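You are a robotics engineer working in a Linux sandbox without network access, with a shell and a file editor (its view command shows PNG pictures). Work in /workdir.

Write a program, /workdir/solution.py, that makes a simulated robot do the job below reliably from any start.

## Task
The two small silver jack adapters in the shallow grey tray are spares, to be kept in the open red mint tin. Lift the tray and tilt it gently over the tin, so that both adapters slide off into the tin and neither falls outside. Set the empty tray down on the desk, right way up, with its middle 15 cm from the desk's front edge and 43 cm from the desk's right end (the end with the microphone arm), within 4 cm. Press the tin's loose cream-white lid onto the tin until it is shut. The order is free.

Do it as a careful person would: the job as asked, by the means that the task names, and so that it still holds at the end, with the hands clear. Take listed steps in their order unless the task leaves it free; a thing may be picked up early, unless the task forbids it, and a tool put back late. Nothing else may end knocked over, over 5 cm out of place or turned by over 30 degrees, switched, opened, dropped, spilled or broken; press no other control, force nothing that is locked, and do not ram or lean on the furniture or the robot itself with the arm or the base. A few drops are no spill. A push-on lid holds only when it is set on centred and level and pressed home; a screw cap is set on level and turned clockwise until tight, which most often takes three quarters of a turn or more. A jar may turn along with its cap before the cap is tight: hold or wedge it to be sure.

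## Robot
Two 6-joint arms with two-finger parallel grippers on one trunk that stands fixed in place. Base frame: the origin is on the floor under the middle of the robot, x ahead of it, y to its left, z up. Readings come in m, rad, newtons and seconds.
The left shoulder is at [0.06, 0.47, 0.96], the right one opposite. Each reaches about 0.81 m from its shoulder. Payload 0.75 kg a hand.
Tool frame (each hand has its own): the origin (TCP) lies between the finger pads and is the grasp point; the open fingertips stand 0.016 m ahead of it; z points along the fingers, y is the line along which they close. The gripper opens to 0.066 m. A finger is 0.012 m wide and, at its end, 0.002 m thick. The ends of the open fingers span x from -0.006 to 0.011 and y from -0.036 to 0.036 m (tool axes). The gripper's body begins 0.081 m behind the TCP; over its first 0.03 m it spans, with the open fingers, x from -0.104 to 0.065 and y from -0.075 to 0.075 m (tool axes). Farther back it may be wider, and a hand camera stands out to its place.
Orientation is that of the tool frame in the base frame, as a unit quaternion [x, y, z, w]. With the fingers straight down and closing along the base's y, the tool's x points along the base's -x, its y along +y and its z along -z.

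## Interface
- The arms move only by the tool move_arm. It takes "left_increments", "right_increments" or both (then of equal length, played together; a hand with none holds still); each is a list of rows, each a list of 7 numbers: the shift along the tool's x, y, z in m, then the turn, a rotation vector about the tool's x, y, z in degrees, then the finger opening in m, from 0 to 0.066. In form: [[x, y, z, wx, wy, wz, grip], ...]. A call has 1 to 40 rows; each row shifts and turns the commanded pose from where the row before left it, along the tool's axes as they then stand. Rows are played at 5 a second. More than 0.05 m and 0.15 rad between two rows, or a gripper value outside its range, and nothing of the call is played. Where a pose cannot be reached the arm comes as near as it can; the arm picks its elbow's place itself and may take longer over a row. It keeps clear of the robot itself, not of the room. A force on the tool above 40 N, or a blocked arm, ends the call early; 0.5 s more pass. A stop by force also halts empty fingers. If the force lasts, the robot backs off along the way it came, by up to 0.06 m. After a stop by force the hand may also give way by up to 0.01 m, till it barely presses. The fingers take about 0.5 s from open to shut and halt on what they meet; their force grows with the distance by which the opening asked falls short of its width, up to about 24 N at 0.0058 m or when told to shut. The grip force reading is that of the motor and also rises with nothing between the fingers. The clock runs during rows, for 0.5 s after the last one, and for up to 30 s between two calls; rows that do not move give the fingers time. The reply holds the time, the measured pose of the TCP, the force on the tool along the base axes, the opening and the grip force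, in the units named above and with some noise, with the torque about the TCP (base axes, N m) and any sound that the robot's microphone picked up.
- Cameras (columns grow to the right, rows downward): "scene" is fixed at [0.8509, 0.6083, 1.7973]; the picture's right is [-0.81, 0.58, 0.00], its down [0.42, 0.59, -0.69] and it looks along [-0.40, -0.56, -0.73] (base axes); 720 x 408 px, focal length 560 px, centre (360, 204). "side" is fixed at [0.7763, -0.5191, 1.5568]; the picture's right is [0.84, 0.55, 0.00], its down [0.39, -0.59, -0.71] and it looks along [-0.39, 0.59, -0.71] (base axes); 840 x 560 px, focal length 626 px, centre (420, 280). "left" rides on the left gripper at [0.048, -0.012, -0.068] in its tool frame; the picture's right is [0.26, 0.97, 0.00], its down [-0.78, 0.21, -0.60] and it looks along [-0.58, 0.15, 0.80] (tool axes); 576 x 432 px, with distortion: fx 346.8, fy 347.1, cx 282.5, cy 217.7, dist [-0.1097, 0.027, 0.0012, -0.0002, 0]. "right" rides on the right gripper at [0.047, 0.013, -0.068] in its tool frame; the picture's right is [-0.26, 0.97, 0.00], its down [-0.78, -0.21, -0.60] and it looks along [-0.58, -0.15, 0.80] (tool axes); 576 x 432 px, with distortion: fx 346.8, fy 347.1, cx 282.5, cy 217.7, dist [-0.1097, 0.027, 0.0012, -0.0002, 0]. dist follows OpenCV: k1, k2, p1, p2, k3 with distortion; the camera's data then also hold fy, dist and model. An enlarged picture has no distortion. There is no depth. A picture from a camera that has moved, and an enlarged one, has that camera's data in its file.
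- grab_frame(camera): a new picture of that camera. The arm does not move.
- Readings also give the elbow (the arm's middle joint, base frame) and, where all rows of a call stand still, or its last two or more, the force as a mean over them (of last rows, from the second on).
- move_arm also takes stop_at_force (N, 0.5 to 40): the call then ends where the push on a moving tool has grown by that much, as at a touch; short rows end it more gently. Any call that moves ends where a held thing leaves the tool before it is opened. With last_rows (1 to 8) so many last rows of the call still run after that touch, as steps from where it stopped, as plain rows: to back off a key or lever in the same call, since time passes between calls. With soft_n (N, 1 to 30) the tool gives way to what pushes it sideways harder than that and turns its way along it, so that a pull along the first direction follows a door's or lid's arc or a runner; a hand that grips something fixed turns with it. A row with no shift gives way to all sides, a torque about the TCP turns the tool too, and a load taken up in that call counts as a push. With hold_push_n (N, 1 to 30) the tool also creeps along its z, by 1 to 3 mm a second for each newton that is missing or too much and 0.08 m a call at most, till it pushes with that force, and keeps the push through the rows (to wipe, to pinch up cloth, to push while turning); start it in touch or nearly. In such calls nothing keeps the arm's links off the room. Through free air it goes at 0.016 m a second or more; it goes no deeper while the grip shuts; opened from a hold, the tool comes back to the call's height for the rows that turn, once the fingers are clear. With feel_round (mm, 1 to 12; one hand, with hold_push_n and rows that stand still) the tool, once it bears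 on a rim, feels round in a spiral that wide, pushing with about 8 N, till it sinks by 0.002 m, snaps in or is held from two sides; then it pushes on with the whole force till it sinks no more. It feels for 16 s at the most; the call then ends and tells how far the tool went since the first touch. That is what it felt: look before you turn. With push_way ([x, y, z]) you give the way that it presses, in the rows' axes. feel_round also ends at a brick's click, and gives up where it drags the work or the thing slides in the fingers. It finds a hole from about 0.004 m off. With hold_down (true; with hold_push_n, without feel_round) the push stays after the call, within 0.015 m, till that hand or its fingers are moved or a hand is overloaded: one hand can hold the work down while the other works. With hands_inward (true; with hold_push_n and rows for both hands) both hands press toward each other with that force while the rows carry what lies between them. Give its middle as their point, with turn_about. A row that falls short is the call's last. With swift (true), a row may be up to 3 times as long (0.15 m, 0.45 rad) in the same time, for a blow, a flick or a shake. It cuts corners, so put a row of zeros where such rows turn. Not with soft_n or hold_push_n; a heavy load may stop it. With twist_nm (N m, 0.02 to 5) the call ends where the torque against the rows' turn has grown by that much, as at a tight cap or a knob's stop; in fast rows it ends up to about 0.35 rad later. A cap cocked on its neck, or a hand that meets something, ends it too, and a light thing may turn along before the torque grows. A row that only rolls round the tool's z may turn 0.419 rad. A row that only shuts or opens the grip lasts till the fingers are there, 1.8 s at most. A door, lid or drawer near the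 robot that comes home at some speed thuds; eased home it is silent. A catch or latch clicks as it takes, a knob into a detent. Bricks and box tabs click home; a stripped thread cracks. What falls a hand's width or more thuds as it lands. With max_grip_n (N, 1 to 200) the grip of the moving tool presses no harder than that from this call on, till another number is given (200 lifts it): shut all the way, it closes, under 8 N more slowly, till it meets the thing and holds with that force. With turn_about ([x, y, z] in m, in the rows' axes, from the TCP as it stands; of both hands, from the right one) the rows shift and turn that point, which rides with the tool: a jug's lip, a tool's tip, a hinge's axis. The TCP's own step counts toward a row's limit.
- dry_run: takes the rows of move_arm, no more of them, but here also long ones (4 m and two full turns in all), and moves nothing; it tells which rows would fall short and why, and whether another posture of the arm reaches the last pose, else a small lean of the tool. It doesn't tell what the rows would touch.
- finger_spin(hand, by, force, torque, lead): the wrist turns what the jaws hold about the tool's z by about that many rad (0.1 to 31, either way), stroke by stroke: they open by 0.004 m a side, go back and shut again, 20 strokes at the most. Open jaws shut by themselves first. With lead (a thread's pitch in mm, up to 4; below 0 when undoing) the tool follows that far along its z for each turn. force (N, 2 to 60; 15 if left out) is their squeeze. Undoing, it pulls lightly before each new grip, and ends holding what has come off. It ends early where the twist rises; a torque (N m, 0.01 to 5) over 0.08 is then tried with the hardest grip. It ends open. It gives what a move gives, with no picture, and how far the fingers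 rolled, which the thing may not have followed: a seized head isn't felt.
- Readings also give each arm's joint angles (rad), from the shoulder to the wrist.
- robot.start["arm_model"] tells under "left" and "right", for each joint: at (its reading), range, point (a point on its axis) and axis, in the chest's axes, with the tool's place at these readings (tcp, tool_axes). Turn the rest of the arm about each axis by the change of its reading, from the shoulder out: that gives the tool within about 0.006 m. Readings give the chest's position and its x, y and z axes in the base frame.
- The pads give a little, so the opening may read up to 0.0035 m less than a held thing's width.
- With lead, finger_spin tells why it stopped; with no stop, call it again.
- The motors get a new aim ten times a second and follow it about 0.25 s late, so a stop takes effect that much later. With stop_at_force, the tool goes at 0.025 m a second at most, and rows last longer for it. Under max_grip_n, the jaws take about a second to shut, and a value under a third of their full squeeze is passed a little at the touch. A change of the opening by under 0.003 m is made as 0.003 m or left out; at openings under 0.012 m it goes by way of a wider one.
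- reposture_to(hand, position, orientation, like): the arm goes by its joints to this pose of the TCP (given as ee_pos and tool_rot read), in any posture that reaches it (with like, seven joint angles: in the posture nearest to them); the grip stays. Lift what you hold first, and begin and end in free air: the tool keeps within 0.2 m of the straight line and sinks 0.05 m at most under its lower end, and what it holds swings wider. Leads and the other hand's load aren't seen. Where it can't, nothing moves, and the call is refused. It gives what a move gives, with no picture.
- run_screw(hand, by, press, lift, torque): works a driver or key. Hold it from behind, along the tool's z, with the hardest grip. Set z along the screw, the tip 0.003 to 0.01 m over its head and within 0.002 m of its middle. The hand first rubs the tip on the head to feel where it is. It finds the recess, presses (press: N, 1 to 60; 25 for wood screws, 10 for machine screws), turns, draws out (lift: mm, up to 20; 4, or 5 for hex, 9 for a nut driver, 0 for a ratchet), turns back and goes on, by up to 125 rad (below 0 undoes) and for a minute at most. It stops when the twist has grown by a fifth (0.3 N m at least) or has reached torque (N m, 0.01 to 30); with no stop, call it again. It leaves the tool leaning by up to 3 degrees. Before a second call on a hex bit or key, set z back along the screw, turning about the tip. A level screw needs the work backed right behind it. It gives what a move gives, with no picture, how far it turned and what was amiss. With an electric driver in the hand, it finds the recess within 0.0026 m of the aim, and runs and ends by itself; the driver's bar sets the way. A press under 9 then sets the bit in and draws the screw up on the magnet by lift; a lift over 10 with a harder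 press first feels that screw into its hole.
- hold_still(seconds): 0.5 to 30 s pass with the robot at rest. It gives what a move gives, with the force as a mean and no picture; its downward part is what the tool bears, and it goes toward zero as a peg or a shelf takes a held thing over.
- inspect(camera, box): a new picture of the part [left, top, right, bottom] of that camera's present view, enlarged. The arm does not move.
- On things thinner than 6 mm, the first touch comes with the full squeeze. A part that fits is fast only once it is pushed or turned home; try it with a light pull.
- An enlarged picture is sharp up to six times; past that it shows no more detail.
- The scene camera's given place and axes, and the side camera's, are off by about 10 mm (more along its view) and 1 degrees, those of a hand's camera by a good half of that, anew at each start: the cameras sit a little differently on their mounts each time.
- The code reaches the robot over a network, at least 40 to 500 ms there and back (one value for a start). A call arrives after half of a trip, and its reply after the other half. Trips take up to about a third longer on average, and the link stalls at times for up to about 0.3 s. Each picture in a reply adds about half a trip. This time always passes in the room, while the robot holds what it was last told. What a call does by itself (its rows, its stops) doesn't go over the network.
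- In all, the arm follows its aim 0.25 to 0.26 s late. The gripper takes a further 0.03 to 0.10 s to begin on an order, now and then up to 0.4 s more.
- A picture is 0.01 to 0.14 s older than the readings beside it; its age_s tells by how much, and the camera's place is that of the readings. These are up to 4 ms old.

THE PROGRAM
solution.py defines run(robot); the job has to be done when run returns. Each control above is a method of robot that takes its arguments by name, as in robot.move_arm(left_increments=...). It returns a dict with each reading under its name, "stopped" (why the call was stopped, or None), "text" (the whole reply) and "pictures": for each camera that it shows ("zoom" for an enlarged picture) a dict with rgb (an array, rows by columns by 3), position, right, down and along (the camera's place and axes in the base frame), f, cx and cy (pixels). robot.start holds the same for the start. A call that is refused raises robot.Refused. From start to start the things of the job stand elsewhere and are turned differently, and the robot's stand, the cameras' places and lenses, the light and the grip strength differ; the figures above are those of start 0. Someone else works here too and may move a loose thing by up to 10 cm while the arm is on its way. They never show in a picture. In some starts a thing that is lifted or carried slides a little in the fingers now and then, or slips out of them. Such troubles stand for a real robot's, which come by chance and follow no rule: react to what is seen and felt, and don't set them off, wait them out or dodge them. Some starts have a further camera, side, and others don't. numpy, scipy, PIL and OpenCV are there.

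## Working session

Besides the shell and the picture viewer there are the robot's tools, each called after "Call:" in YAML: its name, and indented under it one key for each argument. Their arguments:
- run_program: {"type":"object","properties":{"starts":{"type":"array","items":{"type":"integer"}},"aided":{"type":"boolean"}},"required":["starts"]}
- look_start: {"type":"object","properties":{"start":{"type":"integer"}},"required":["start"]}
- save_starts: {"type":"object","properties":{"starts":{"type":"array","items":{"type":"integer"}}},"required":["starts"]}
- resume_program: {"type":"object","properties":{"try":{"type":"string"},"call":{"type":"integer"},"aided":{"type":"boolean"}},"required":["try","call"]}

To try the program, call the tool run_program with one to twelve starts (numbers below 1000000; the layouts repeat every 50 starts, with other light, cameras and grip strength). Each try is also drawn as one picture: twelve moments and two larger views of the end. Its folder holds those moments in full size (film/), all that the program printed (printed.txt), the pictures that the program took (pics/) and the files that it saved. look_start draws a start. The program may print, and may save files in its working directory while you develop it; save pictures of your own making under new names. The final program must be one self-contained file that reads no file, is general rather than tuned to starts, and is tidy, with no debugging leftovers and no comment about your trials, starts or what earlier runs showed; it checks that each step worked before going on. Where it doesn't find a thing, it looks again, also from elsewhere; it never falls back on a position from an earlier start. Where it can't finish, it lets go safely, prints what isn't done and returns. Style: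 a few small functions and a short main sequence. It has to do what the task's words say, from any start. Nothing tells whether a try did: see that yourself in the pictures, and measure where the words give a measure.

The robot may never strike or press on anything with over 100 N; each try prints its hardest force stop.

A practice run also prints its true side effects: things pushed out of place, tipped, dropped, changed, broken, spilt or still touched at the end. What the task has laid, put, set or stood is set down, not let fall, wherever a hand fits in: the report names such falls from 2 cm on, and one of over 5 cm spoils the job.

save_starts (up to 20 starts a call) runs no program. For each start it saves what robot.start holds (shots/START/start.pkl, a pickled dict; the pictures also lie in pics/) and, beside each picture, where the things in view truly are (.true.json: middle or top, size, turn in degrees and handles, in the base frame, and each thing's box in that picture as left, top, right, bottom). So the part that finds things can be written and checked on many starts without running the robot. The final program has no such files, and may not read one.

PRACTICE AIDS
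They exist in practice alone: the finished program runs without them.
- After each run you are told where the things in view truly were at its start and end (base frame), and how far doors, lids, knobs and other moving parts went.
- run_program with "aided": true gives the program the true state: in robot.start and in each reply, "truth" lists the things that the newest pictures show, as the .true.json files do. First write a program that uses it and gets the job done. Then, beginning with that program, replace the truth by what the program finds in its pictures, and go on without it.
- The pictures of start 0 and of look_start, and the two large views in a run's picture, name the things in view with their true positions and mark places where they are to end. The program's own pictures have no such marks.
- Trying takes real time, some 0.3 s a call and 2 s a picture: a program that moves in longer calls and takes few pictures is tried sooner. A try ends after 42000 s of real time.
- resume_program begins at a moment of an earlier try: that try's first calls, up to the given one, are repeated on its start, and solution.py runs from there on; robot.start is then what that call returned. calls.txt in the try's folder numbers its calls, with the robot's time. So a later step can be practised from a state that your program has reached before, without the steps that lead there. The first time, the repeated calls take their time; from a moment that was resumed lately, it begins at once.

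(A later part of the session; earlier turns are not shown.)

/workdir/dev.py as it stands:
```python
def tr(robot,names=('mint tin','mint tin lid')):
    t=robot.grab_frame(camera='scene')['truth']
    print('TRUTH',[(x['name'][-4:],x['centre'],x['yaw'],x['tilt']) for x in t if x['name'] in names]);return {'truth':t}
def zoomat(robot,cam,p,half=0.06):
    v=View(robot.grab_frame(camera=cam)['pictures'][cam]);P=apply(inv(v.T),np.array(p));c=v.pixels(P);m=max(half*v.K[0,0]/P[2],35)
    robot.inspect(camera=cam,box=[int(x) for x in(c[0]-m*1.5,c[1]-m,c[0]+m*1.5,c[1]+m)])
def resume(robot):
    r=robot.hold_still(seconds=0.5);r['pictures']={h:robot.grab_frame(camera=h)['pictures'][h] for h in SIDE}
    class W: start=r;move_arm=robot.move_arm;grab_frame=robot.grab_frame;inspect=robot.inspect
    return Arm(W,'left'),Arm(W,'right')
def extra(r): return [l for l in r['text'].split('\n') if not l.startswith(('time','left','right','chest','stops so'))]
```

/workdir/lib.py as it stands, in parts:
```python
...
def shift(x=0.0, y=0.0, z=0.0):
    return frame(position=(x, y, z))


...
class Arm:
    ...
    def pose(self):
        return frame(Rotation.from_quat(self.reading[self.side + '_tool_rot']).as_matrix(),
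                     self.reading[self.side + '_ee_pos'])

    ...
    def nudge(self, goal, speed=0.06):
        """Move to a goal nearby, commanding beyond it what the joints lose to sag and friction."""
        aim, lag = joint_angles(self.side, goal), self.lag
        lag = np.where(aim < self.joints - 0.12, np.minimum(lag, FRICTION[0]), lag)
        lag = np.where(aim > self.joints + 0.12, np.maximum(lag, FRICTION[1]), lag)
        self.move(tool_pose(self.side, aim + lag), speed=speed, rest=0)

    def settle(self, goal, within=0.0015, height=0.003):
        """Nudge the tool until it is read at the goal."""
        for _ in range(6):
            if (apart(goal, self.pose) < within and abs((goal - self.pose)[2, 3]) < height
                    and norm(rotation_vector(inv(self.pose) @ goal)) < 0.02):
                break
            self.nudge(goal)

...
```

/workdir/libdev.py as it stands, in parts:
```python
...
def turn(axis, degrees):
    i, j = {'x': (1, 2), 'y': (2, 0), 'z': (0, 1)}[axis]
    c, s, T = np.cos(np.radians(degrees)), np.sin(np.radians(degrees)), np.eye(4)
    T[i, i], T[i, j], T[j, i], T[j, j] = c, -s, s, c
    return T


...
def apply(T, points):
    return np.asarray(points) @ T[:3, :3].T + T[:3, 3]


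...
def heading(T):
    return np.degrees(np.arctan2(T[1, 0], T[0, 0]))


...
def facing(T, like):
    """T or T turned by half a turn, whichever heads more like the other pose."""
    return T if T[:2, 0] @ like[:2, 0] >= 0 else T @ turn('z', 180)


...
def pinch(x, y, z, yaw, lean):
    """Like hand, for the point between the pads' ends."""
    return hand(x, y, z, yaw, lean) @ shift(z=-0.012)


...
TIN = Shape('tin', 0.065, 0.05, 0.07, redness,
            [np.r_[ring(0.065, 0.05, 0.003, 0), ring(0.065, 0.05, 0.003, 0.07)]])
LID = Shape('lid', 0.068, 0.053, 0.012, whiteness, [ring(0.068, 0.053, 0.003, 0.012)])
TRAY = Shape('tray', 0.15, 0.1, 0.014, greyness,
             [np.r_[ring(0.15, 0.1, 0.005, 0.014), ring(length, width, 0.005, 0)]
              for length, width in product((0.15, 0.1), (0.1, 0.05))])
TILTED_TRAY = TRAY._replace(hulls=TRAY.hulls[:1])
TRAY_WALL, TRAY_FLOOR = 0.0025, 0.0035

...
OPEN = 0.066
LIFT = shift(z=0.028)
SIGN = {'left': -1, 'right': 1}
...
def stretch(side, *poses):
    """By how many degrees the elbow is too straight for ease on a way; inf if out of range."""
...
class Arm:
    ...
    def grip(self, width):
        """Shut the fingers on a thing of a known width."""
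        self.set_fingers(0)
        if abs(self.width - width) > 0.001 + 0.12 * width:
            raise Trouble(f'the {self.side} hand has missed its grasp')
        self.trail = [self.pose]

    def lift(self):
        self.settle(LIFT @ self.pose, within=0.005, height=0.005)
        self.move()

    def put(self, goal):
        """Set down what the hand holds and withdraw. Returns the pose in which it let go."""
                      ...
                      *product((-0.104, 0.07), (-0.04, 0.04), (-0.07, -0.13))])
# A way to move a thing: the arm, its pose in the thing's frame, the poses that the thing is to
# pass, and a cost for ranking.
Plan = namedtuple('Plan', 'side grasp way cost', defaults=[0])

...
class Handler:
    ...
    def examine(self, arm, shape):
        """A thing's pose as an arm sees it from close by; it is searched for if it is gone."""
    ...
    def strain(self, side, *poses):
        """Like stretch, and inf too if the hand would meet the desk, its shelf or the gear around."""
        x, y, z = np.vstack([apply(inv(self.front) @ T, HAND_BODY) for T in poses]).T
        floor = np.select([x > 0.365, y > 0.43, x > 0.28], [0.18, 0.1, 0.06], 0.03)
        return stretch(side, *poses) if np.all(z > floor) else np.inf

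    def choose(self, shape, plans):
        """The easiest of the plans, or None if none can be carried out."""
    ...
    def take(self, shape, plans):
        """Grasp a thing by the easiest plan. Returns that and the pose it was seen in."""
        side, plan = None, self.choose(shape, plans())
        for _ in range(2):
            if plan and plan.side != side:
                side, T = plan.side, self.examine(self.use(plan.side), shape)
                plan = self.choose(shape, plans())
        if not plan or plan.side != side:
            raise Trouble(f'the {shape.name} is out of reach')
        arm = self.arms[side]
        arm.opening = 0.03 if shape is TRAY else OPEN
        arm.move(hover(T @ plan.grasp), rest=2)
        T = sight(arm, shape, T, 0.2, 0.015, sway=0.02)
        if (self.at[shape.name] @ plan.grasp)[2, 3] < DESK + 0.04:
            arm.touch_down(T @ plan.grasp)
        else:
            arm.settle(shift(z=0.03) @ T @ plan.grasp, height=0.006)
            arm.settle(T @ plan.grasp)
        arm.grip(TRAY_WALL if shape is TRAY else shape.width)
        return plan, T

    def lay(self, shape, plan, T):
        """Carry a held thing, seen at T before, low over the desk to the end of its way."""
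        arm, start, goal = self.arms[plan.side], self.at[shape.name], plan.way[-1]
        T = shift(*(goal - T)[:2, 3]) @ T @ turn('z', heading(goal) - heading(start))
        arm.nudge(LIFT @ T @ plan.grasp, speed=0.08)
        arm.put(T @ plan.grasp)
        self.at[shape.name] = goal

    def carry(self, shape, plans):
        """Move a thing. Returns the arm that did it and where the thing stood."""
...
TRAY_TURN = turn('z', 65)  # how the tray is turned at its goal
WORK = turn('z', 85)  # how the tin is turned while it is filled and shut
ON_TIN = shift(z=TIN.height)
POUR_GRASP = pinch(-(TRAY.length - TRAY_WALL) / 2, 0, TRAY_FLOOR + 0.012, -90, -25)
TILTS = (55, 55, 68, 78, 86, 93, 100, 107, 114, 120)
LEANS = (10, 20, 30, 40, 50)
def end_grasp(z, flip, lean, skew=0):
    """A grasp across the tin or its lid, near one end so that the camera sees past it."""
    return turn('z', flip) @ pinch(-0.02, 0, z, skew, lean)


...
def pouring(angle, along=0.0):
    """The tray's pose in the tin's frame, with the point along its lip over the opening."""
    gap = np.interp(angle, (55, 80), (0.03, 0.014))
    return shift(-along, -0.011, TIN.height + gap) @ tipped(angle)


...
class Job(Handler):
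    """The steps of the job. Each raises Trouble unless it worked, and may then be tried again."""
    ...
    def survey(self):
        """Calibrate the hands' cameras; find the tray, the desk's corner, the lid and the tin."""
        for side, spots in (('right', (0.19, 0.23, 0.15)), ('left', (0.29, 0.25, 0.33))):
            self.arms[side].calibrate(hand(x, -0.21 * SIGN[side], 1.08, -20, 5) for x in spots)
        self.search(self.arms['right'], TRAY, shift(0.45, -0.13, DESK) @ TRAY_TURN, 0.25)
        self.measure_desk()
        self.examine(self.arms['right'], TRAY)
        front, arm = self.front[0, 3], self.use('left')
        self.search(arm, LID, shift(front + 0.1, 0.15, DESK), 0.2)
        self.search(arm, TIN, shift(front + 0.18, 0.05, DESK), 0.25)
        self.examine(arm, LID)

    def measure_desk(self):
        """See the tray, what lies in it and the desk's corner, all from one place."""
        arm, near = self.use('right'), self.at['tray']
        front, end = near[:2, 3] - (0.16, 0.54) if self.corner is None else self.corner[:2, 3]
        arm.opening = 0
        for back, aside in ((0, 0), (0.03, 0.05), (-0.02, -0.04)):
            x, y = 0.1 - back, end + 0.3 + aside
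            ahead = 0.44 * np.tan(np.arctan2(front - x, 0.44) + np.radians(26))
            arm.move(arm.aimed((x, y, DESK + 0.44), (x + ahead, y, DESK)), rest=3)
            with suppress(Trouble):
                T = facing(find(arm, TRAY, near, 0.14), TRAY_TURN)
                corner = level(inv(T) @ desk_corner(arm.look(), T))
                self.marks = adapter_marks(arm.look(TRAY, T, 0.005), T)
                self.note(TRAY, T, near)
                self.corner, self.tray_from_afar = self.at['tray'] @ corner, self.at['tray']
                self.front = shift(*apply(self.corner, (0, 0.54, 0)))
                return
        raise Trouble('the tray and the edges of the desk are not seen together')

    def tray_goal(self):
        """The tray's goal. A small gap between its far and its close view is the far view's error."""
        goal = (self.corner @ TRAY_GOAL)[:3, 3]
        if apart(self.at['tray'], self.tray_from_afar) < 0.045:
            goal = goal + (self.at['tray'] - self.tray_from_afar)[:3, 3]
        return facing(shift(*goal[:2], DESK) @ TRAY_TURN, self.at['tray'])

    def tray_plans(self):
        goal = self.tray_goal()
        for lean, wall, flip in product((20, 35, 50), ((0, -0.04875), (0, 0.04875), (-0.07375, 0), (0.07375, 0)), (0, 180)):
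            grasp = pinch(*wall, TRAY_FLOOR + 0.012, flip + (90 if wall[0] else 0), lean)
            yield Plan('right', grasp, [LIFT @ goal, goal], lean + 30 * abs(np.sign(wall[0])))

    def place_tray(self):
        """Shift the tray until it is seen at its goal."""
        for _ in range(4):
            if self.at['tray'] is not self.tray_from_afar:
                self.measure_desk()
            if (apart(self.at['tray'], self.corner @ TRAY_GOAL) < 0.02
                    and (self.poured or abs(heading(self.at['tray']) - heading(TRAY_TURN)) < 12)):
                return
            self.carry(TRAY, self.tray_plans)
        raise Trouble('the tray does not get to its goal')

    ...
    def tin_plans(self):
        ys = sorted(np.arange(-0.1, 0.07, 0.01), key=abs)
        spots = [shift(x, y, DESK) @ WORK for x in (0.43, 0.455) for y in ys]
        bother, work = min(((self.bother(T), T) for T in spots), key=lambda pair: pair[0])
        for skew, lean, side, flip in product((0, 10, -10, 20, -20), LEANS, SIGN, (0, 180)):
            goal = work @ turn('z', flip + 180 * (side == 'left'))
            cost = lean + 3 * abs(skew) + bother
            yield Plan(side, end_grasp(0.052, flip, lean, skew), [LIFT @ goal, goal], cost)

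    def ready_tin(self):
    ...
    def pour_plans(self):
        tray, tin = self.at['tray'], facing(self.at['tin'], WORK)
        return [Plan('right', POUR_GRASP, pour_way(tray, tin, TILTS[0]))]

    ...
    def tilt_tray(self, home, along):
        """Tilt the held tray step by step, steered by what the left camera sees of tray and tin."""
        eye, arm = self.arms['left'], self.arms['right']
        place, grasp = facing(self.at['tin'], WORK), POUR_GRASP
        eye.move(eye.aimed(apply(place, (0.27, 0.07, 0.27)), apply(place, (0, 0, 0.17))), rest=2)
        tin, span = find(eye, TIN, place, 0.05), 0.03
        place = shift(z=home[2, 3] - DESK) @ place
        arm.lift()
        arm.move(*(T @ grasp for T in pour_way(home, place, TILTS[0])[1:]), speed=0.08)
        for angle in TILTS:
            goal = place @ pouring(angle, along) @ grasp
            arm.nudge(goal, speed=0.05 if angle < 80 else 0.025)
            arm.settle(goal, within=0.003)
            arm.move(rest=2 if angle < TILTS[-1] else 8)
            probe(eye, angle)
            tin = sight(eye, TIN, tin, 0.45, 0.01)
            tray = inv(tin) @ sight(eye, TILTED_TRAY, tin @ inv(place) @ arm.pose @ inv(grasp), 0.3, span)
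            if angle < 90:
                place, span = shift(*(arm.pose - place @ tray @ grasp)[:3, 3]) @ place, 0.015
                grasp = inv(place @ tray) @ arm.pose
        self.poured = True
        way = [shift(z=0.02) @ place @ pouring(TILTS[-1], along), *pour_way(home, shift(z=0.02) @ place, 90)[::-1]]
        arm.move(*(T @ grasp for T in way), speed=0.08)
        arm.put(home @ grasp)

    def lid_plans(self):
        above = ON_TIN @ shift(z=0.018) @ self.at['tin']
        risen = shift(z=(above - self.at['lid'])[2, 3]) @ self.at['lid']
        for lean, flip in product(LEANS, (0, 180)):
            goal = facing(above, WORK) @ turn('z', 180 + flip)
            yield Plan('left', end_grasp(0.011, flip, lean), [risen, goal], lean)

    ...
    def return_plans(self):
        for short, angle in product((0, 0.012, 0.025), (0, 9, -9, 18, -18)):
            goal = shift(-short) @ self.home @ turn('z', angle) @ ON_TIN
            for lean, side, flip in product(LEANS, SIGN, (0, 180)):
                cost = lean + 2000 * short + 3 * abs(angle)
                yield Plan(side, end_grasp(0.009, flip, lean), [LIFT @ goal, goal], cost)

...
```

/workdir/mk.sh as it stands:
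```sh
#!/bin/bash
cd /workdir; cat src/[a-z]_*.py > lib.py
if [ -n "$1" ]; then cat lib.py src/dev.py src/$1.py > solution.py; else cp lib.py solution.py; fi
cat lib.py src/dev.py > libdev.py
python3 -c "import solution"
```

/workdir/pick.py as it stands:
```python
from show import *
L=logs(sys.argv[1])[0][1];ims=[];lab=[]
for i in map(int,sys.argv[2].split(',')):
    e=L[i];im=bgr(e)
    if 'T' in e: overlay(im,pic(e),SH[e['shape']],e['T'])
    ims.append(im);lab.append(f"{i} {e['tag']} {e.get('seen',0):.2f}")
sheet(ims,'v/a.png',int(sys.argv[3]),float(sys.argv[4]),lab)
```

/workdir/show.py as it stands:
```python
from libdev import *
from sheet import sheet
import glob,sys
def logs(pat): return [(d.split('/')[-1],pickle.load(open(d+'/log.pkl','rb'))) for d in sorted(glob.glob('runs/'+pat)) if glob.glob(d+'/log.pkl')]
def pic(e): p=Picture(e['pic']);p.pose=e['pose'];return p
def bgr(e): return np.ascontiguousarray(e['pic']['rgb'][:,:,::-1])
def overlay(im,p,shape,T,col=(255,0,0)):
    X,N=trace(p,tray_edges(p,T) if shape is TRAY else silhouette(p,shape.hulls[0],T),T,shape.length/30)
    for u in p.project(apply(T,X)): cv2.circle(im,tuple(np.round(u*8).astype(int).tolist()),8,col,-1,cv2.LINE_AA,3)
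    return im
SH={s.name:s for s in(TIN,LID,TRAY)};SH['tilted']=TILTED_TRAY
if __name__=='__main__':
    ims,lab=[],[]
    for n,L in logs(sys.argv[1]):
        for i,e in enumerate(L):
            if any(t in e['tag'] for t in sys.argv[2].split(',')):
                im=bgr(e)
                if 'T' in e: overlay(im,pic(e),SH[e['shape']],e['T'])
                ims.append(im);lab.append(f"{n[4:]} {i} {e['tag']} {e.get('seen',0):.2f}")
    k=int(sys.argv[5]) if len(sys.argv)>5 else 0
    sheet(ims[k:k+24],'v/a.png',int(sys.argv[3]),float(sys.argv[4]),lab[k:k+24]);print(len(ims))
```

```bash
cd /workdir; cat runs/028_start18/trace.txt | cut -c1-170; echo; grep -n "took\|POUR\|tilted\|TROUBLE\|STEP" runs/028_start20/trace.txt | cut -c1-190; echo; tail -22 runs/028_start0/trace.txt | cut -c1-170
```

```text
2 #0 cal 1.00
4 #1 cal 0.97
7 #2 search tray 0.84 493,-126,786/2,-1,90 G 9,0,-14 E -7,4,-14/-0
11 #3 measure_desk tray 0.71 502,-108,781/-0,0,89 G 12,8,-19 E 2,22,-19/-1
13 #5 marks 441 -9
13 DESK 333,-648,800/0,0,-1 tray rel 160,542,0/0,0,90 true 160,540
16 #6 examine tray 0.80 501,-127,796/1,-1,89 G -4,-4,-4 E 2,3,-4/-1
21 #7 search lid 0.95 484,159,775/-6,1,93 G 24,-0,-25 E -17,9,-25/3
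24 #8 search tin 0.87 414,64,779/2,6,-171 G 8,-2,-21 E -11,5,-21/1
27 #9 examine lid 0.97 500,152,795/-2,-3,-85 G 5,-1,-5 E 1,2,-5/5
27 ==== STEP survey True [('tin', '422,60,800', 8), ('lid', '500,150,800', -90)]
31 #10 measure_desk tray 0.69 501,-110,781/-0,-0,89 G 11,8,-19 E 1,20,-19/-1
33 #12 marks 478 -8
33 DESK 331,-649,800/0,0,-1 tray rel 160,542,-0/0,0,90 true 160,540
36 #13 examine tray 0.78 502,-127,796/1,-1,89 G -2,-2,-4 E 2,2,-4/-1
38 #14 take tray 0.46 501,-125,797/0,-1,89 G -0,2,1 E 1,5,-3/-1
46 touch right 0,2,-1 5
47 grip right 0.0023
47 took tray right lean 20 to 489,-244,800/0,0,65
50 move TROUBLE the right arm stopped: stopped in row 5 (right hand): the held thing left the tool; the commanded pose is now the measured one
57 #15 measure_desk tray 0.76 483,-158,791/1,-1,84 G -1,-1,-9 E -9,12,-9/0
59 #17 marks 480 -12
59 DESK 328,-651,800/0,0,-0 tray rel 150,494,0/0,0,85 true 152,500
62 #18 examine tray 0.74 493,-167,796/1,-1,83 G -4,-3,-4 E 1,3,-4/-1
64 #19 take tray 0.45 493,-163,799/1,-1,83 G -0,4,3 E 1,7,-1/-1
75 touch right 2,0,-2 9
76 grip right 0.0023
76 took tray right lean 20 to 493,-236,800/0,0,65
78 move TROUBLE the right arm stopped: stopped in row 1 (right hand): the held thing left the tool; the commanded pose is now the measured one
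85 #20 measure_desk tray 0.76 486,-159,791/1,-1,86 G 1,-0,-9 E -9,11,-9/1
87 #22 marks 486 -5
87 DESK 329,-651,800/0,0,-1 tray rel 152,494,0/0,0,86 true 155,500
90 #23 examine tray 0.74 496,-168,796/1,-1,84 G -1,-3,-4 E 1,2,-4/-1
92 #24 take tray 0.46 496,-164,799/1,-1,84 G -0,4,3 E 1,6,-1/-1
100 touch right 2,-0,-2 3
101 grip TROUBLE the right hand has missed its grasp
101 take TROUBLE the right hand has missed its grasp
108 #25 measure_desk tray 0.76 488,-160,791/1,-1,85 G 4,-1,-9 E -9,12,-9/1
110 #27 marks 411 -6
110 DESK 332,-652,800/0,0,0 tray rel 156,492,0/0,0,85 true 157,498
113 #28 examine tray 0.72 499,-170,796/1,-1,83 G -4,-4,-4 E 2,2,-4/-1
115 #29 take tray 0.46 499,-166,799/1,-1,83 G -0,4,3 E 2,6,-1/-1
121 touch right -1,0,-2 5
122 grip TROUBLE the right hand has missed its grasp
122 take TROUBLE the right hand has missed its grasp
126 ==== STEP pour False [('tin', '422,60,800', 8), ('lid', '500,150,800', -90)]

11:27 ==== STEP survey True [('tin', '358,68,800', -51), ('lid', '400,200,800', -90)]
19:47 took tray right lean 20 to 395,-193,800/0,0,65
27:74 took tin left lean 20 to 430,-0,800/0,0,-95
34:102 took tray right lean 25 to 485,-5,941/-55,0,84
36:112 POUR 55 49 tin 430,4 lip 12,-6 gap 16 ad ['-3,-12,97', '29,-18,102']
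38:114 #25 tilt_tray tilted 0.83 480,8,926/-49,-0,85 G -3,13,-10 E 1,-4,1/1
39:118 POUR 55 54 tin 430,4 lip -0,-10 gap 25 ad ['-16,-17,106', '16,-22,111']
41:120 #27 tilt_tray tilted 0.78 483,-20,927/-56,1,84 G 1,-16,-9 E 4,-20,-9/-0
42:123 POUR 68 66 tin 430,4 lip 17,-3 gap 22 ad ['1,-9,103', '33,-13,109']
44:125 #29 tilt_tray tilted 0.75 468,9,938/-65,1,85 G -5,8,2 E 2,-8,0/-0
45:128 POUR 78 76 tin 430,4 lip 6,-8 gap 6 ad ['-10,-14,85', '22,-16,91']
47:130 #31 tilt_tray tilted 0.78 465,-4,922/-76,1,84 G -1,-2,-10 E 3,-11,-1/0
48:133 POUR 86 86 tin 430,4 lip 5,-9 gap 9 ad ['-11,-14,86', '21,-15,93']
50:135 #33 tilt_tray tilted 0.85 459,-5,926/-86,-0,85 G -1,-1,-4 E 3,-11,-2/0
51:138 POUR 93 93 tin 430,5 lip 2,-9 gap 8 ad ['-13,-15,85', '-4,5,8']
53:140 #35 tilt_tray tilted 0.86 454,-7,926/-93,-1,86 G -1,-6,-2 E 3,-12,-3/-0
54:143 POUR 100 100 tin 430,5 lip 2,-9 gap 10 ad ['-13,-14,87', '-4,5,8']
56:145 #37 tilt_tray tilted 0.90 448,-6,926/-100,-2,87 G -1,-6,-5 E 3,-12,-4/1
57:148 POUR 107 106 tin 430,5 lip 0,-9 gap 6 ad ['-15,-14,84', '-4,5,8']
59:150 #39 tilt_tray tilted 0.83 441,-2,927/-107,0,87 G -2,-2,-2 E 1,-7,-1/0
60:153 POUR 114 113 tin 427,5 lip 2,-11 gap 7 ad ['3,15,8', '-5,3,8']
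62:155 #41 tilt_tray tilted 0.94 433,1,931/-113,-1,88 G 1,1,-1 E 1,-6,2/0
63:158 POUR 120 120 tin 427,5 lip 2,-12 gap 8 ad ['3,15,8', '-5,3,8']
65:160 #43 tilt_tray tilted 0.96 429,1,929/-120,0,88 G 3,-1,-3 E 1,-7,0/0
70:176 ==== STEP pour True [('tin', '427,5,800', -96), ('lid', '400,200,800', -90)]
71:176 ==== STEP place_tray True [('tin', '427,5,800', -96), ('lid', '400,200,800', -90)]
77:193 took lid left lean 20 to 432,0,888/0,0,83
90:242 took lid left lean 20 to 
92:257 ==== STEP shut_tin True [('tin', '424,4,800', -97), ('lid', '424,4,870', -97)]
96:265 took lid left lean 20 to 361,64,870/0,0,-51
99:283 ==== STEP return_tin True [('tin', '359,65,800', -52), ('lid', '359,65,870', -52)]

21 #7 search lid 0.99 492,98,781/1,-0,89 G 19,-4,-19 E -8,-2,-19/-1
24 #8 search tin 0.86 618,43,781/1,-1,93 G 16,1,-19 E -4,-2,-19/-0
27 #9 examine lid 0.97 500,100,793/1,-0,90 G 8,-4,-7 E 0,0,-7/0
27 ==== STEP survey True [('tin', '623,44,800', 93), ('lid', '500,100,800', -90)]
31 #10 measure_desk tray 0.73 476,-153,789/2,-2,92 G 3,0,-11 E -24,27,-11/2
33 #12 marks 407 -5
33 DESK 332,-696,800/0,0,2 tray rel 162,538,0/0,0,90 true 160,540
36 #13 examine tray 0.74 500,-177,796/2,-3,88 G -3,-3,-4 E -0,2,-4/-2
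38 #14 take tray 0.49 502,-171,803/1,-3,89 G 2,6,7 E 2,9,3/-1
51 touch right 1,1,-2 9
52 grip right 0.0024
52 took tray right lean 20 to 492,-291,800/0,0,65
65 touch right 1,2,-2 8
71 #15 measure_desk tray 0.71 480,-268,776/1,0,68 G 13,5,-24 E -10,34,-24/0
73 #17 marks 485 -6
73 DESK 331,-684,800/0,0,1 tray rel 156,414,-0/0,0,67 true 150,418
77 #18 examine tin 0.85 625,41,792/1,0,93 G -5,4,-8 E 3,-3,-8/-0
77 take TROUBLE the tin is out of reach
78 take TROUBLE the tin is out of reach
78 take TROUBLE the tin is out of reach
78 take TROUBLE the tin is out of reach
78 ==== STEP pour False [('tin', '623,44,800', 93), ('lid', '500,100,800', -90)]
```

View /workdir/runs/028_start18/film.png

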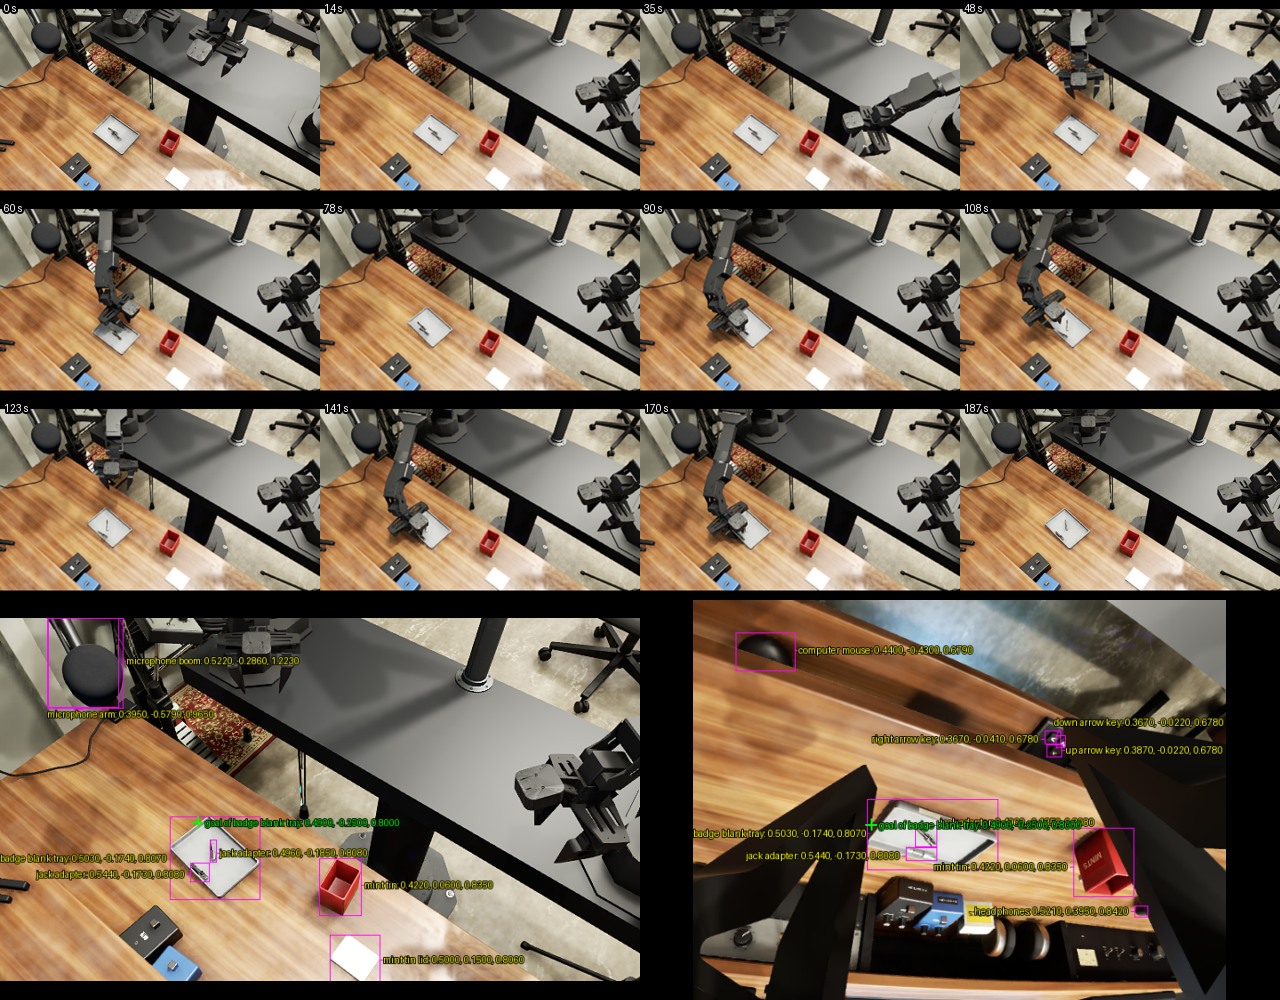

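```bash
cd /workdir; awk '($1>=38&&$1<=51)||($1>=73&&$1<=79)||($1>=99&&$1<=102)' runs/028_start18/moves.txt | cut -c1-200; sed -n 46,52p runs/028_start18/calls.txt | cut -c1-200
cat > src/exp10.py <<'E'

def run(robot):
    S='right';out=[]
    arm=object.__new__(Arm);arm.robot,arm.side,arm.opening,arm.trail=robot,S,0,[];arm.reading=robot.hold_still(seconds=.5);arm.command=arm.pose
    def st():
        t=[x for x in robot.grab_frame(camera=S)['truth'] if x['name']=='badge blank tray']
        if t: d=(np.array(t[0]['centre'])-arm.pose[:3,3])*1000;out.append('z%.0f:%.0f,%.0f,%.0f/%d/w%.1f'%(t[0]['centre'][2]*1000,*d,t[0]['tilt'],arm.width*1000))
    st();P=arm.pose
    try:
        for k in range(1,5): arm.settle(shift(z=.007*k)@P);st()
        P=arm.pose
        for k in range(1,20): arm.nudge(shift(y=-.012*k if k<10 else -.012*(20-k))@P,speed=.08);st()
    except Trouble as t: print(t);st()
    print(*out)
E
./mk.sh exp10
```

```text
39 r nudge<settle<touch_down pose 451.9,-128.5,839.3 cmd-pose -2,-1,-8 F [0, -1, 6] q [35, 34, 0, 86, 22, 51, -67] lag [0.1, 0.7, 0.5, -0.2, -0.7, 0.2] w 0.0299
40 r nudge<sink<touch_down pose 452.9,-128.6,835.0 cmd-pose -2,-1,-8 F [4, 2, 6] q [35, 34, 0, 86, 23, 49, -67] lag [0.2, 0.8, 0.1, -0.4, -0.1, 0.1] w 0.0299
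41 r nudge<sink<touch_down pose 451.6,-128.9,830.0 cmd-pose 0,1,-5 F [-8, -5, 3] q [35, 35, 0, 86, 23, 49, -68] lag [0.1, 0.7, -0.4, -0.3, -0.1, 0.1] w 0.0299
42 r nudge<sink<touch_down pose 451.5,-128.7,826.2 cmd-pose 1,1,-5 F [-8, -6, 5] q [35, 35, 0, 86, 23, 49, -68] lag [0.0, 0.8, -0.3, 0.3, -0.4, -0.2] w 0.0299
43 r nudge<sink<touch_down pose 452.0,-126.9,823.5 cmd-pose -2,-2,-9 F [6, 4, 10] q [35, 36, 0, 87, 24, 48, -69] lag [0.0, 0.8, 0.3, -0.4, -0.4, 0.7] w 0.0296
44 r nudge<sink<touch_down pose 452.9,-126.6,823.2 cmd-pose -2,-4,-13 F [-1, 1, 11] q [35, 36, 0, 87, 24, 48, -69] lag [0.1, 1.2, 0.3, -1.1, -0.3, 1.0] w 0.0296
45 r nudge<sink<touch_down pose 452.8,-126.5,823.1 cmd-pose -3,-6,-17 F [-12, -6, 13] q [35, 36, 0, 87, 23, 48, -68] lag [-0.2, 1.6, 0.3, -0.9, -0.1, 0.6] w 0.0296
46 r touch_down<g<take pose 452.5,-126.5,823.5 cmd-pose -2,-3,-9 F [-9, -6, 5] q [35, 36, 0, 87, 23, 48, -68] lag [-0.2, 0.8, 0.4, 0.3, -0.3, -0.4] w 0.0302
47 r set_fingers<grip<g pose 452.6,-126.3,823.9 cmd-pose -2,-3,-10 F [2, 2, 6] q [35, 36, 0, 87, 24, 48, -69] lag [0.0, 0.9, 0.2, -0.5, -0.1, 0.3] w 0.0023
48 r nudge<settle<lift pose 451.2,-128.1,847.2 cmd-pose 5,3,21 F [-1, 0, -11] q [35, 33, 0, 85, 22, 52, -67] lag [0.1, -2.2, -0.2, -0.3, -0.3, 0.0] w 0.0023
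49 r lift<carry<place_tray pose 451.4,-127.9,847.9 cmd-pose 5,3,21 F [-1, -1, -11] q [35, 33, 0, 85, 22, 52, -67] lag [0.1, -2.2, -0.1, -0.3, -0.5, -0.0] w 0.0023
51 r set_fingers<let_go<clear pose 447.6,-194.8,856.9 cmd-pose -0,1,0 F [3, 0, 1] q [29, 23, 0, 101, 22, 42, -58] lag [0.0, -0.1, 0.2, 0.5, -0.2, -0.3] w 0.025
73 r nudge<sink<touch_down pose 544.0,-173.8,823.7 cmd-pose -10,-0,-16 F [19, 6, 13] q [25, 44, 0, 70, 21, 56, -68] lag [0.3, 0.9, 1.3, 0.3, -0.2, -0.4] w 0.0296
74 r nudge<sink<touch_down pose 543.7,-173.7,823.7 cmd-pose -13,-0,-20 F [6, 0, 13] q [25, 44, 0, 70, 21, 56, -68] lag [0.4, 1.3, 1.4, 0.4, 0.3, -0.5] w 0.0291
75 r touch_down<g<take pose 543.3,-173.6,823.6 cmd-pose -6,-1,-12 F [-3, -2, 9] q [25, 45, 0, 69, 21, 57, -68] lag [0.2, 0.6, 1.1, 0.1, -0.5, -0.2] w 0.0294
76 r set_fingers<grip<g pose 542.5,-172.3,823.9 cmd-pose -6,-2,-12 F [-1, -2, 9] q [25, 45, 0, 69, 21, 57, -68] lag [0.1, 0.7, 1.0, -0.1, -0.4, 0.0] w 0.0023
77 r nudge<settle<lift pose 542.0,-172.4,846.0 cmd-pose 4,3,24 F [-1, -1, -9] q [26, 43, 0, 67, 20, 61, -66] lag [0.0, -2.6, 0.4, 0.3, -0.5, -0.2] w 0.0052
79 r set_fingers<let_go<clear pose 543.4,-171.4,852.7 cmd-pose 0,1,-0 F [-9, -4, -1] q [26, 43, 0, 67, 20, 61, -66] lag [-0.0, 0.0, 0.1, 0.3, -0.2, -0.3] w 0.025
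99 r nudge<sink<touch_down pose 546.7,-173.2,823.6 cmd-pose -5,-3,-18 F [10, 3, 14] q [25, 45, 0, 68, 22, 57, -69] lag [-0.1, 1.6, 0.4, 0.3, -0.3, -0.7] w 0.0299
100 r touch_down<g<take pose 546.2,-173.3,823.8 cmd-pose -3,-3,-10 F [-9, -3, 3] q [25, 45, 0, 68, 22, 58, -69] lag [-0.1, 0.9, 0.1, -0.4, 0.4, -0.2] w 0.0294
101 r set_fingers<grip<g pose 545.4,-173.8,823.9 cmd-pose -2,-3,-10 F [0, 0, 5] q [25, 45, 0, 68, 21, 58, -69] lag [-0.2, 0.9, 0.1, 0.0, 0.1, -0.3] w 0.0112
102 r set_fingers<let_go<clear pose 545.4,-173.5,824.2 cmd-pose -2,-3,-10 F [-7, -3, 0] q [25, 45, 0, 68, 21, 58, -69] lag [-0.2, 1.0, 0.1, -0.0, 0.2, -0.1] w 0.0361
46 60.6 s move_arm
47 62.2 s move_arm
48 63.9 s move_arm
49 64.8 s move_arm
50 67.0 s move_arm
51 68.7 s move_arm
52 70.5 s move_arm
```

Call:
resume_program:
  try: "028_start18"
  call: 47
  aided: true

```text
start 18: the program ran to its end; ended at 75 s after 20 calls; force stops 0; side effects: none; picture: runs/029_start18/film.png
truly, at the start (base frame, m): badge blank tray middle [0.5, -0.13, 0.807], turned -90.0 degrees; mint tin middle [0.422, 0.06, 0.835], turned 8.0 degrees; jack adapter middle [0.5, -0.146, 0.809], turned -90.0 degrees; jack adapter middle [0.509, -0.121, 0.809], turned -90.0 degrees; studio desk top [0.52, 0.04, 0.8], turned -90.0 degrees; microphone boom middle [0.522, -0.286, 1.223], turned to 45.0 degrees (shut -5.0, open 45.0); mint tin lid middle [0.5, 0.15, 0.806], turned -90.0 degrees
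truly, at the end (base frame, m): badge blank tray middle [0.494, -0.166, 0.807], turned -90.0 degrees; mint tin middle [0.422, 0.06, 0.835], turned 8.0 degrees; jack adapter middle [0.486, -0.183, 0.808], turned -89.0 degrees; jack adapter middle [0.497, -0.158, 0.808], turned -87.0 degrees; studio desk top [0.52, 0.04, 0.8], turned -90.0 degrees; gate pedal footswitch middle [0.666, -0.142, 0.847], slid to -0.0 (shut 0.0, open 0.004); right arrow key middle [0.367, -0.041, 0.678], slid to -0.0 (shut 0.0, open 0.002); down arrow key middle [0.367, -0.022, 0.678], slid to -0.0 (shut 0.0, open 0.002); left arrow key middle [0.367, -0.002, 0.678], slid to -0.0 (shut 0.0, open 0.002); gate pedal middle [0.7, -0.145, 0.82], turned -95.0 degrees; chorus pedal footswitch middle [0.696, -0.067, 0.847], slid to -0.0 (shut 0.0, open 0.004); gate pedal depth knob middle [0.733, -0.163, 0.848], turned to 108.0 degrees (shut 0.0, open 270.0); gate pedal level knob middle [0.735, -0.133, 0.848], turned to 108.0 degrees (shut 0.0, open 270.0); right control key middle [0.367, 0.054, 0.678], slid to -0.0 (shut 0.0, open 0.002); preamp power switch middle [0.732, -0.239, 0.911], turned to 38.0 degrees (shut 0.0, open 38.0); chorus pedal middle [0.73, -0.065, 0.82], turned -86.0 degrees
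truly, parts that move: microphone boom turns from -5 (shut) to 45 (open) degrees: 45 at the start, 45 to 45 on the way, 45 at the end; microphone arm turns from -20 (shut) to 80 (open) degrees: -20 at the start, -20 to -20 on the way, -20 at the end; function key slides from 0 (shut) to 2 (open) mm: -0 at the start, -0 to -0 on the way, -0 at the end; space bar slides from 0 (shut) to 2 (open) mm: -0 at the start, -0 to -0 on the way, -0 at the end; left alt key slides from 0 (shut) to 2 (open) mm: -0 at the start, -0 to -0 on the way, -0 at the end; left control key slides from 0 (shut) to 2 (open) mm: -0 at the start, -0 to -0 on the way, -0 at the end; right alt key slides from 0 (shut) to 2 (open) mm: -0 at the start, -0 to -0 on the way, -0 at the end; right control key slides from 0 (shut) to 2 (open) mm: -0 at the start, -0 to -0 on the way, -0 at the end
the right arm stopped: stopped in row 1 (right hand): the held thing left the tool; the commanded pose is now the measured one
z807:47,-2,-17/0/w2.3 z815:47,-4,-16/1/w2.3 z820:47,-3,-17/1/w2.3 z826:47,-2,-18/1/w2.3 z834:47,-3,-18/1/w2.3 z834:47,-3,-18/1/w2.3 z831:47,-4,-18/1/w2.3 z807:44,-3,-46/0/w0.0 z807:43,-2,-47/0/w0.0
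```

```bash
cd /workdir; python3 pick.py 028_start20 25,27,29,31,33,37,41,43,30 3 .8; sed -n 35,52p runs/028_start20/trace.txt | grep " tin " | grep -v POUR | cut -c1-150
```

```text
105 #23 tilt_tray tin 0.87 433,-6,797/0,-1,-95 G -2,9,-3 E 3,-10,-3/-0
113 #24 tilt_tray tin 0.65 433,-7,796/-0,0,85 G 0,-1,-1 E 3,-11,-4/-0
119 #26 tilt_tray tin 0.80 433,-9,795/-0,1,84 G 0,-2,-1 E 3,-12,-5/-1
124 #28 tilt_tray tin 0.63 433,-6,797/-1,1,85 G -0,3,3 E 3,-10,-3/-0
129 #30 tilt_tray tin 0.61 433,-6,797/-1,-1,85 G 0,0,-0 E 3,-10,-3/-0
134 #32 tilt_tray tin 0.63 433,-5,797/-1,-2,85 G 0,1,0 E 3,-10,-3/0
139 #34 tilt_tray tin 0.58 433,-6,796/-0,0,85 G -0,-0,-1 E 3,-10,-4/-0
```

View /workdir/v/a.png

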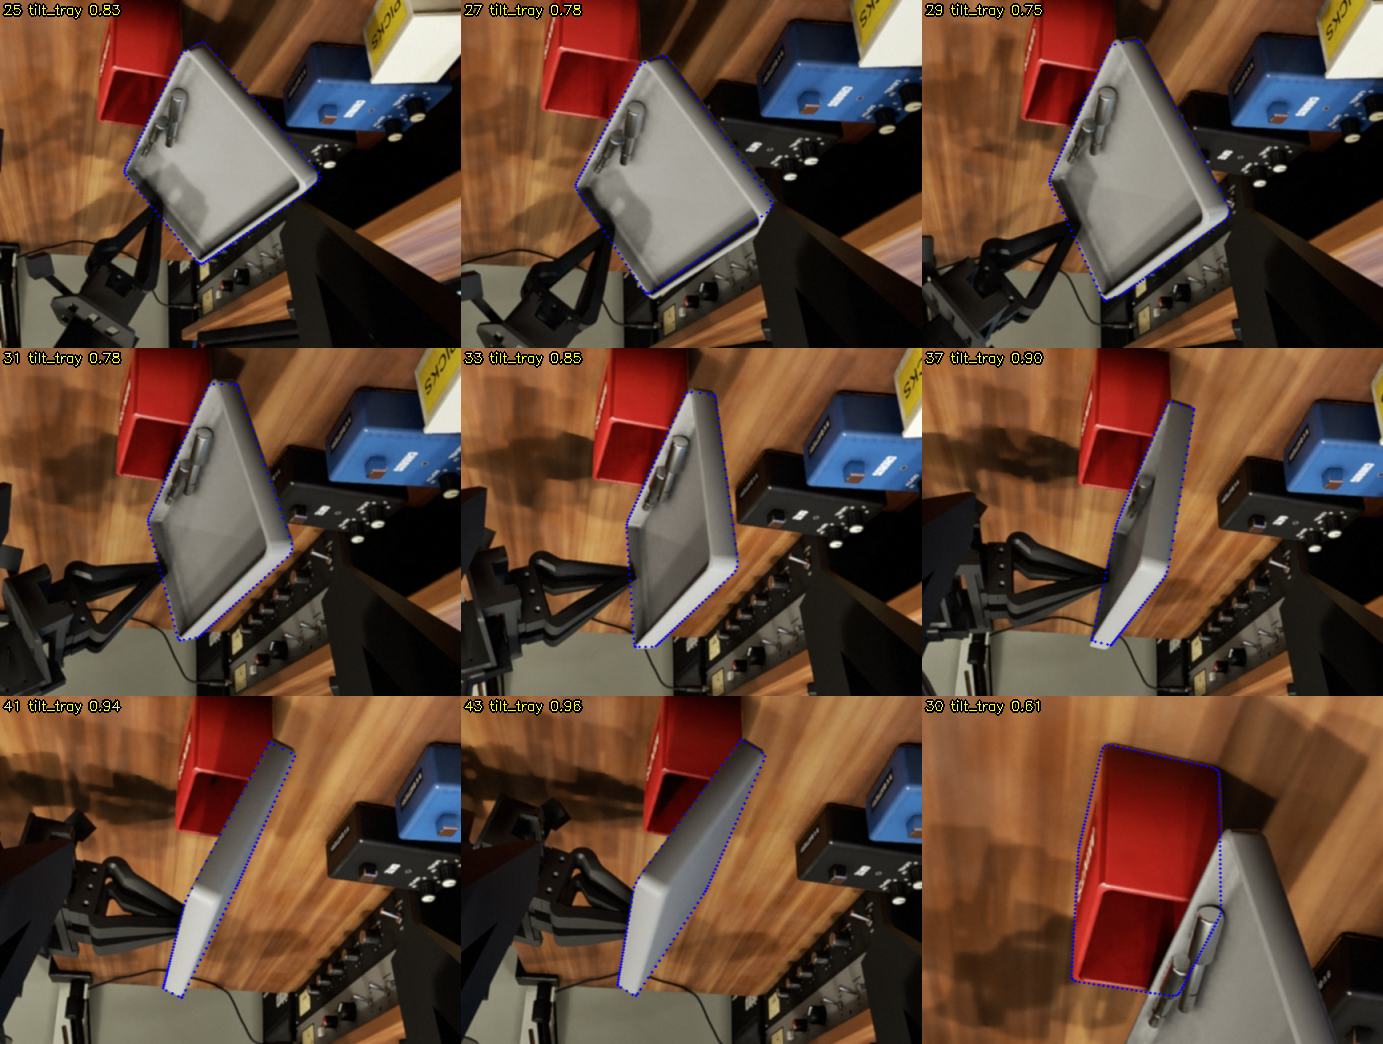

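```bash
cd /workdir; python3 - <<'E'
p='src/d_steps.py';s=open(p).read()
s=s.replace('''# A way to move a thing: the arm, its pose in the thing's frame, the poses that the thing is to
# pass, and a cost for ranking.
Plan = namedtuple('Plan', 'side grasp way cost', defaults=[0])''','''# A way to move a thing: the arm, its pose in the thing's frame, the width between its fingers,
# the poses that the thing is to pass, and a cost for ranking.
Plan = namedtuple('Plan', 'side grasp width way cost', defaults=[0])''')
s=s.replace('''        floor = np.select([x > 0.365, y > 0.43, x > 0.28], [0.18, 0.1, 0.06], 0.03)
        return stretch(side, *poses) if np.all(z > floor) else np.inf''','''        floor = np.select([x > 0.378, y > 0.43, x > 0.28], [0.18, 0.1, 0.06], 0.03)
        return stretch(side, *poses) + 1000 * max(x.max() - 0.355, 0) if np.all(z > floor) else np.inf''')
s=s.replace("arm.opening = 0.03 if shape is TRAY else OPEN","arm.opening = min(plan.width + 0.028, OPEN)")
s=s.replace("arm.grip(TRAY_WALL if shape is TRAY else shape.width)","arm.grip(plan.width)")
a=s.index("    def lay(")
s=s[:a]+'''    def carry(self, shape, plans, height=0.025):
        """Move a thing low over the desk. Returns the arm that did it and where the thing stood."""
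        plan, T = self.take(shape, plans)
        arm, start, goal = self.arms[plan.side], self.at[shape.name], plan.way[-1]
        T = shift(*(goal - T)[:2, 3]) @ T @ turn('z', heading(goal) - heading(start))
        arm.lift(height)
        arm.nudge(shift(z=height) @ T @ plan.grasp, speed=0.08)
        arm.put(T @ plan.grasp)
        self.at[shape.name] = goal
        return arm, start


'''
open(p,'w').write(s)

p='src/c_arm.py';s=open(p).read()
s=s.replace('''    def lift(self):
        self.settle(LIFT @ self.pose, within=0.005, height=0.005)
''','''    def lift(self, height=0.025):
        self.settle(shift(z=height) @ self.pose, within=0.005, height=0.005)
''').replace("LIFT = shift(z=0.028)","LIFT = shift(z=0.025)")
open(p,'w').write(s)

p='src/b_vision.py';s=open(p).read()
s=s.replace("TRAY_WALL, TRAY_FLOOR = 0.0025, 0.0035","TRAY_WALL, TRAY_FLOOR, TIN_WALL = 0.0025, 0.0035, 0.002")
open(p,'w').write(s)

p='src/e_job.py';s=open(p).read()
s=s.replace("TILTS = (55, 55, 68, 78, 86, 93, 100, 107, 114, 120)","TILTS = (65, 70, 78, 86, 93, 100, 107, 114, 120)")
s=s.replace("np.interp(angle, (55, 80), (0.03, 0.014))","np.interp(angle, (65, 86), (0.032, 0.015))")
s=s.replace("""                self.front = shift(*apply(self.corner, (0, 0.54, 0)))
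""","""                self.front = shift(*apply(self.corner, (0, 0.54, 0))) if self.front is None else self.front
""")
s=s.replace("""        self.examine(self.arms['right'], TRAY)
""","""        self.examine(self.arms['right'], TRAY)
        self.front = shift(*self.tray_goal()[:3, 3]) @ shift(-0.15, 0.115)
""")
s=s.replace("""                self.front = shift(*apply(self.corner, (0, 0.54, 0))) if self.front is None else self.front
""","")
a=s.index("    def tray_plans");b=s.index("    def place_tray")
s=s[:a]+'''    def tray_plans(self):
        """The short walls are best to hold, since the adapters cannot roll against them."""
        goal = self.tray_goal()
        for lean, angle, flip in product((20, 35, 50), (0, 180, 90, 270), (90, -90)):
            wall = ((TRAY.width if angle % 180 else TRAY.length) - TRAY_WALL) / 2
            grasp = turn('z', angle) @ pinch(wall, 0, TRAY_FLOOR + 0.012, flip, lean)
            yield Plan('right', grasp, TRAY_WALL, [LIFT @ goal, goal], lean + angle % 180)

'''+s[b:]
s=s.replace("self.carry(TRAY, self.tray_plans)","self.carry(TRAY, self.tray_plans, 0.01)")
s=s.replace('''            cost = lean + 3 * abs(skew) + bother
            yield Plan(side, end_grasp(0.052, flip, lean, skew), [LIFT @ goal, goal], cost)
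''','''            way, cost = [LIFT @ goal, goal], lean + 2 * abs(skew) + bother
            if abs(skew) <= 10:
                yield Plan(side, end_grasp(0.052, flip, lean, skew), TIN.width, way, cost)
            for wall in (-0.024, 0.024):
                grasp = turn('z', flip) @ pinch(0.008, wall, 0.064, skew, lean)
                yield Plan(side, grasp, TIN_WALL, way, cost + 30)
''')
s=s.replace("Plan('right', POUR_GRASP, pour_way","Plan('right', POUR_GRASP, TRAY_WALL, pour_way")
s=s.replace("end_grasp(0.011, flip, lean), [risen, goal]","end_grasp(0.011, flip, lean), LID.width, [risen, goal]")
s=s.replace("end_grasp(0.009, flip, lean), [LIFT @ goal, goal]","end_grasp(-0.002, flip, lean), LID.width, [LIFT @ goal, goal]")
s=s.replace('''            if angle < 90:
                place, span = shift(*(arm.pose - place @ tray @ grasp)[:3, 3]) @ place, 0.015
                grasp = inv(place @ tray) @ arm.pose
''','''            place, span = shift(*(arm.pose - place @ tray @ grasp)[:3, 3]) @ place, 0.015
            grasp = inv(place @ tray) @ arm.pose
''')
open(p,'w').write(s)
E
cat > t20.py <<'E'
from libdev import *
class R: pass
r=R();r.start=pickle.load(open('shots/0/start.pkl','rb'));rng=np.random.default_rng(0);n=0;from collections import Counter;C=Counter()
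while n<300:
    xd,yd=rng.choice([.42,.47,.52]),rng.choice([-.01,.04,.09]);dx,dy=rng.uniform(-.13,.13,2)
    if np.hypot(dx,dy)>.128 or dx<.03: continue
    n+=1;j=Job(r);j.corner=shift(xd-.18,yd-.71,.8);j.front=j.corner@shift(rng.normal(0,.004),.54)
    j.at=dict(tin=shift(xd+dx,yd+.01+dy,.8)@turn('z',rng.uniform(0,360)),lid=shift(xd-.02,yd+.11,.8)@turn('z',90),tray=shift(xd-.03,yd-.29,.8)@TRAY_TURN)
    d=(float(xd),float(yd),j.at['tin'][:2,3].round(3).tolist(),round(heading(facing(j.at['tin'],WORK))))
    p=j.choose(TIN,j.tin_plans())
    if not p: print('no fetch',d);C['nofetch']+=1;continue
    C['wall' if p.width<.01 else 'body']+=1
    j.home=j.at['tin'];j.at['tin']=p.way[-1];j.at['lid']=ON_TIN@j.at['tin'];p=j.choose(LID,j.return_plans())
    if not p: print('no return',d);C['noreturn']+=1
print(C)
E
./mk.sh log; python3 t20.py
```

```text
no fetch (0.52, -0.01, [0.591, 0.067], 49)
no fetch (0.52, -0.01, [0.644, 0.012], 58)
no fetch (0.52, 0.09, [0.638, 0.117], 66)
Counter({'body': 289, 'wall': 8, 'nofetch': 3})
```

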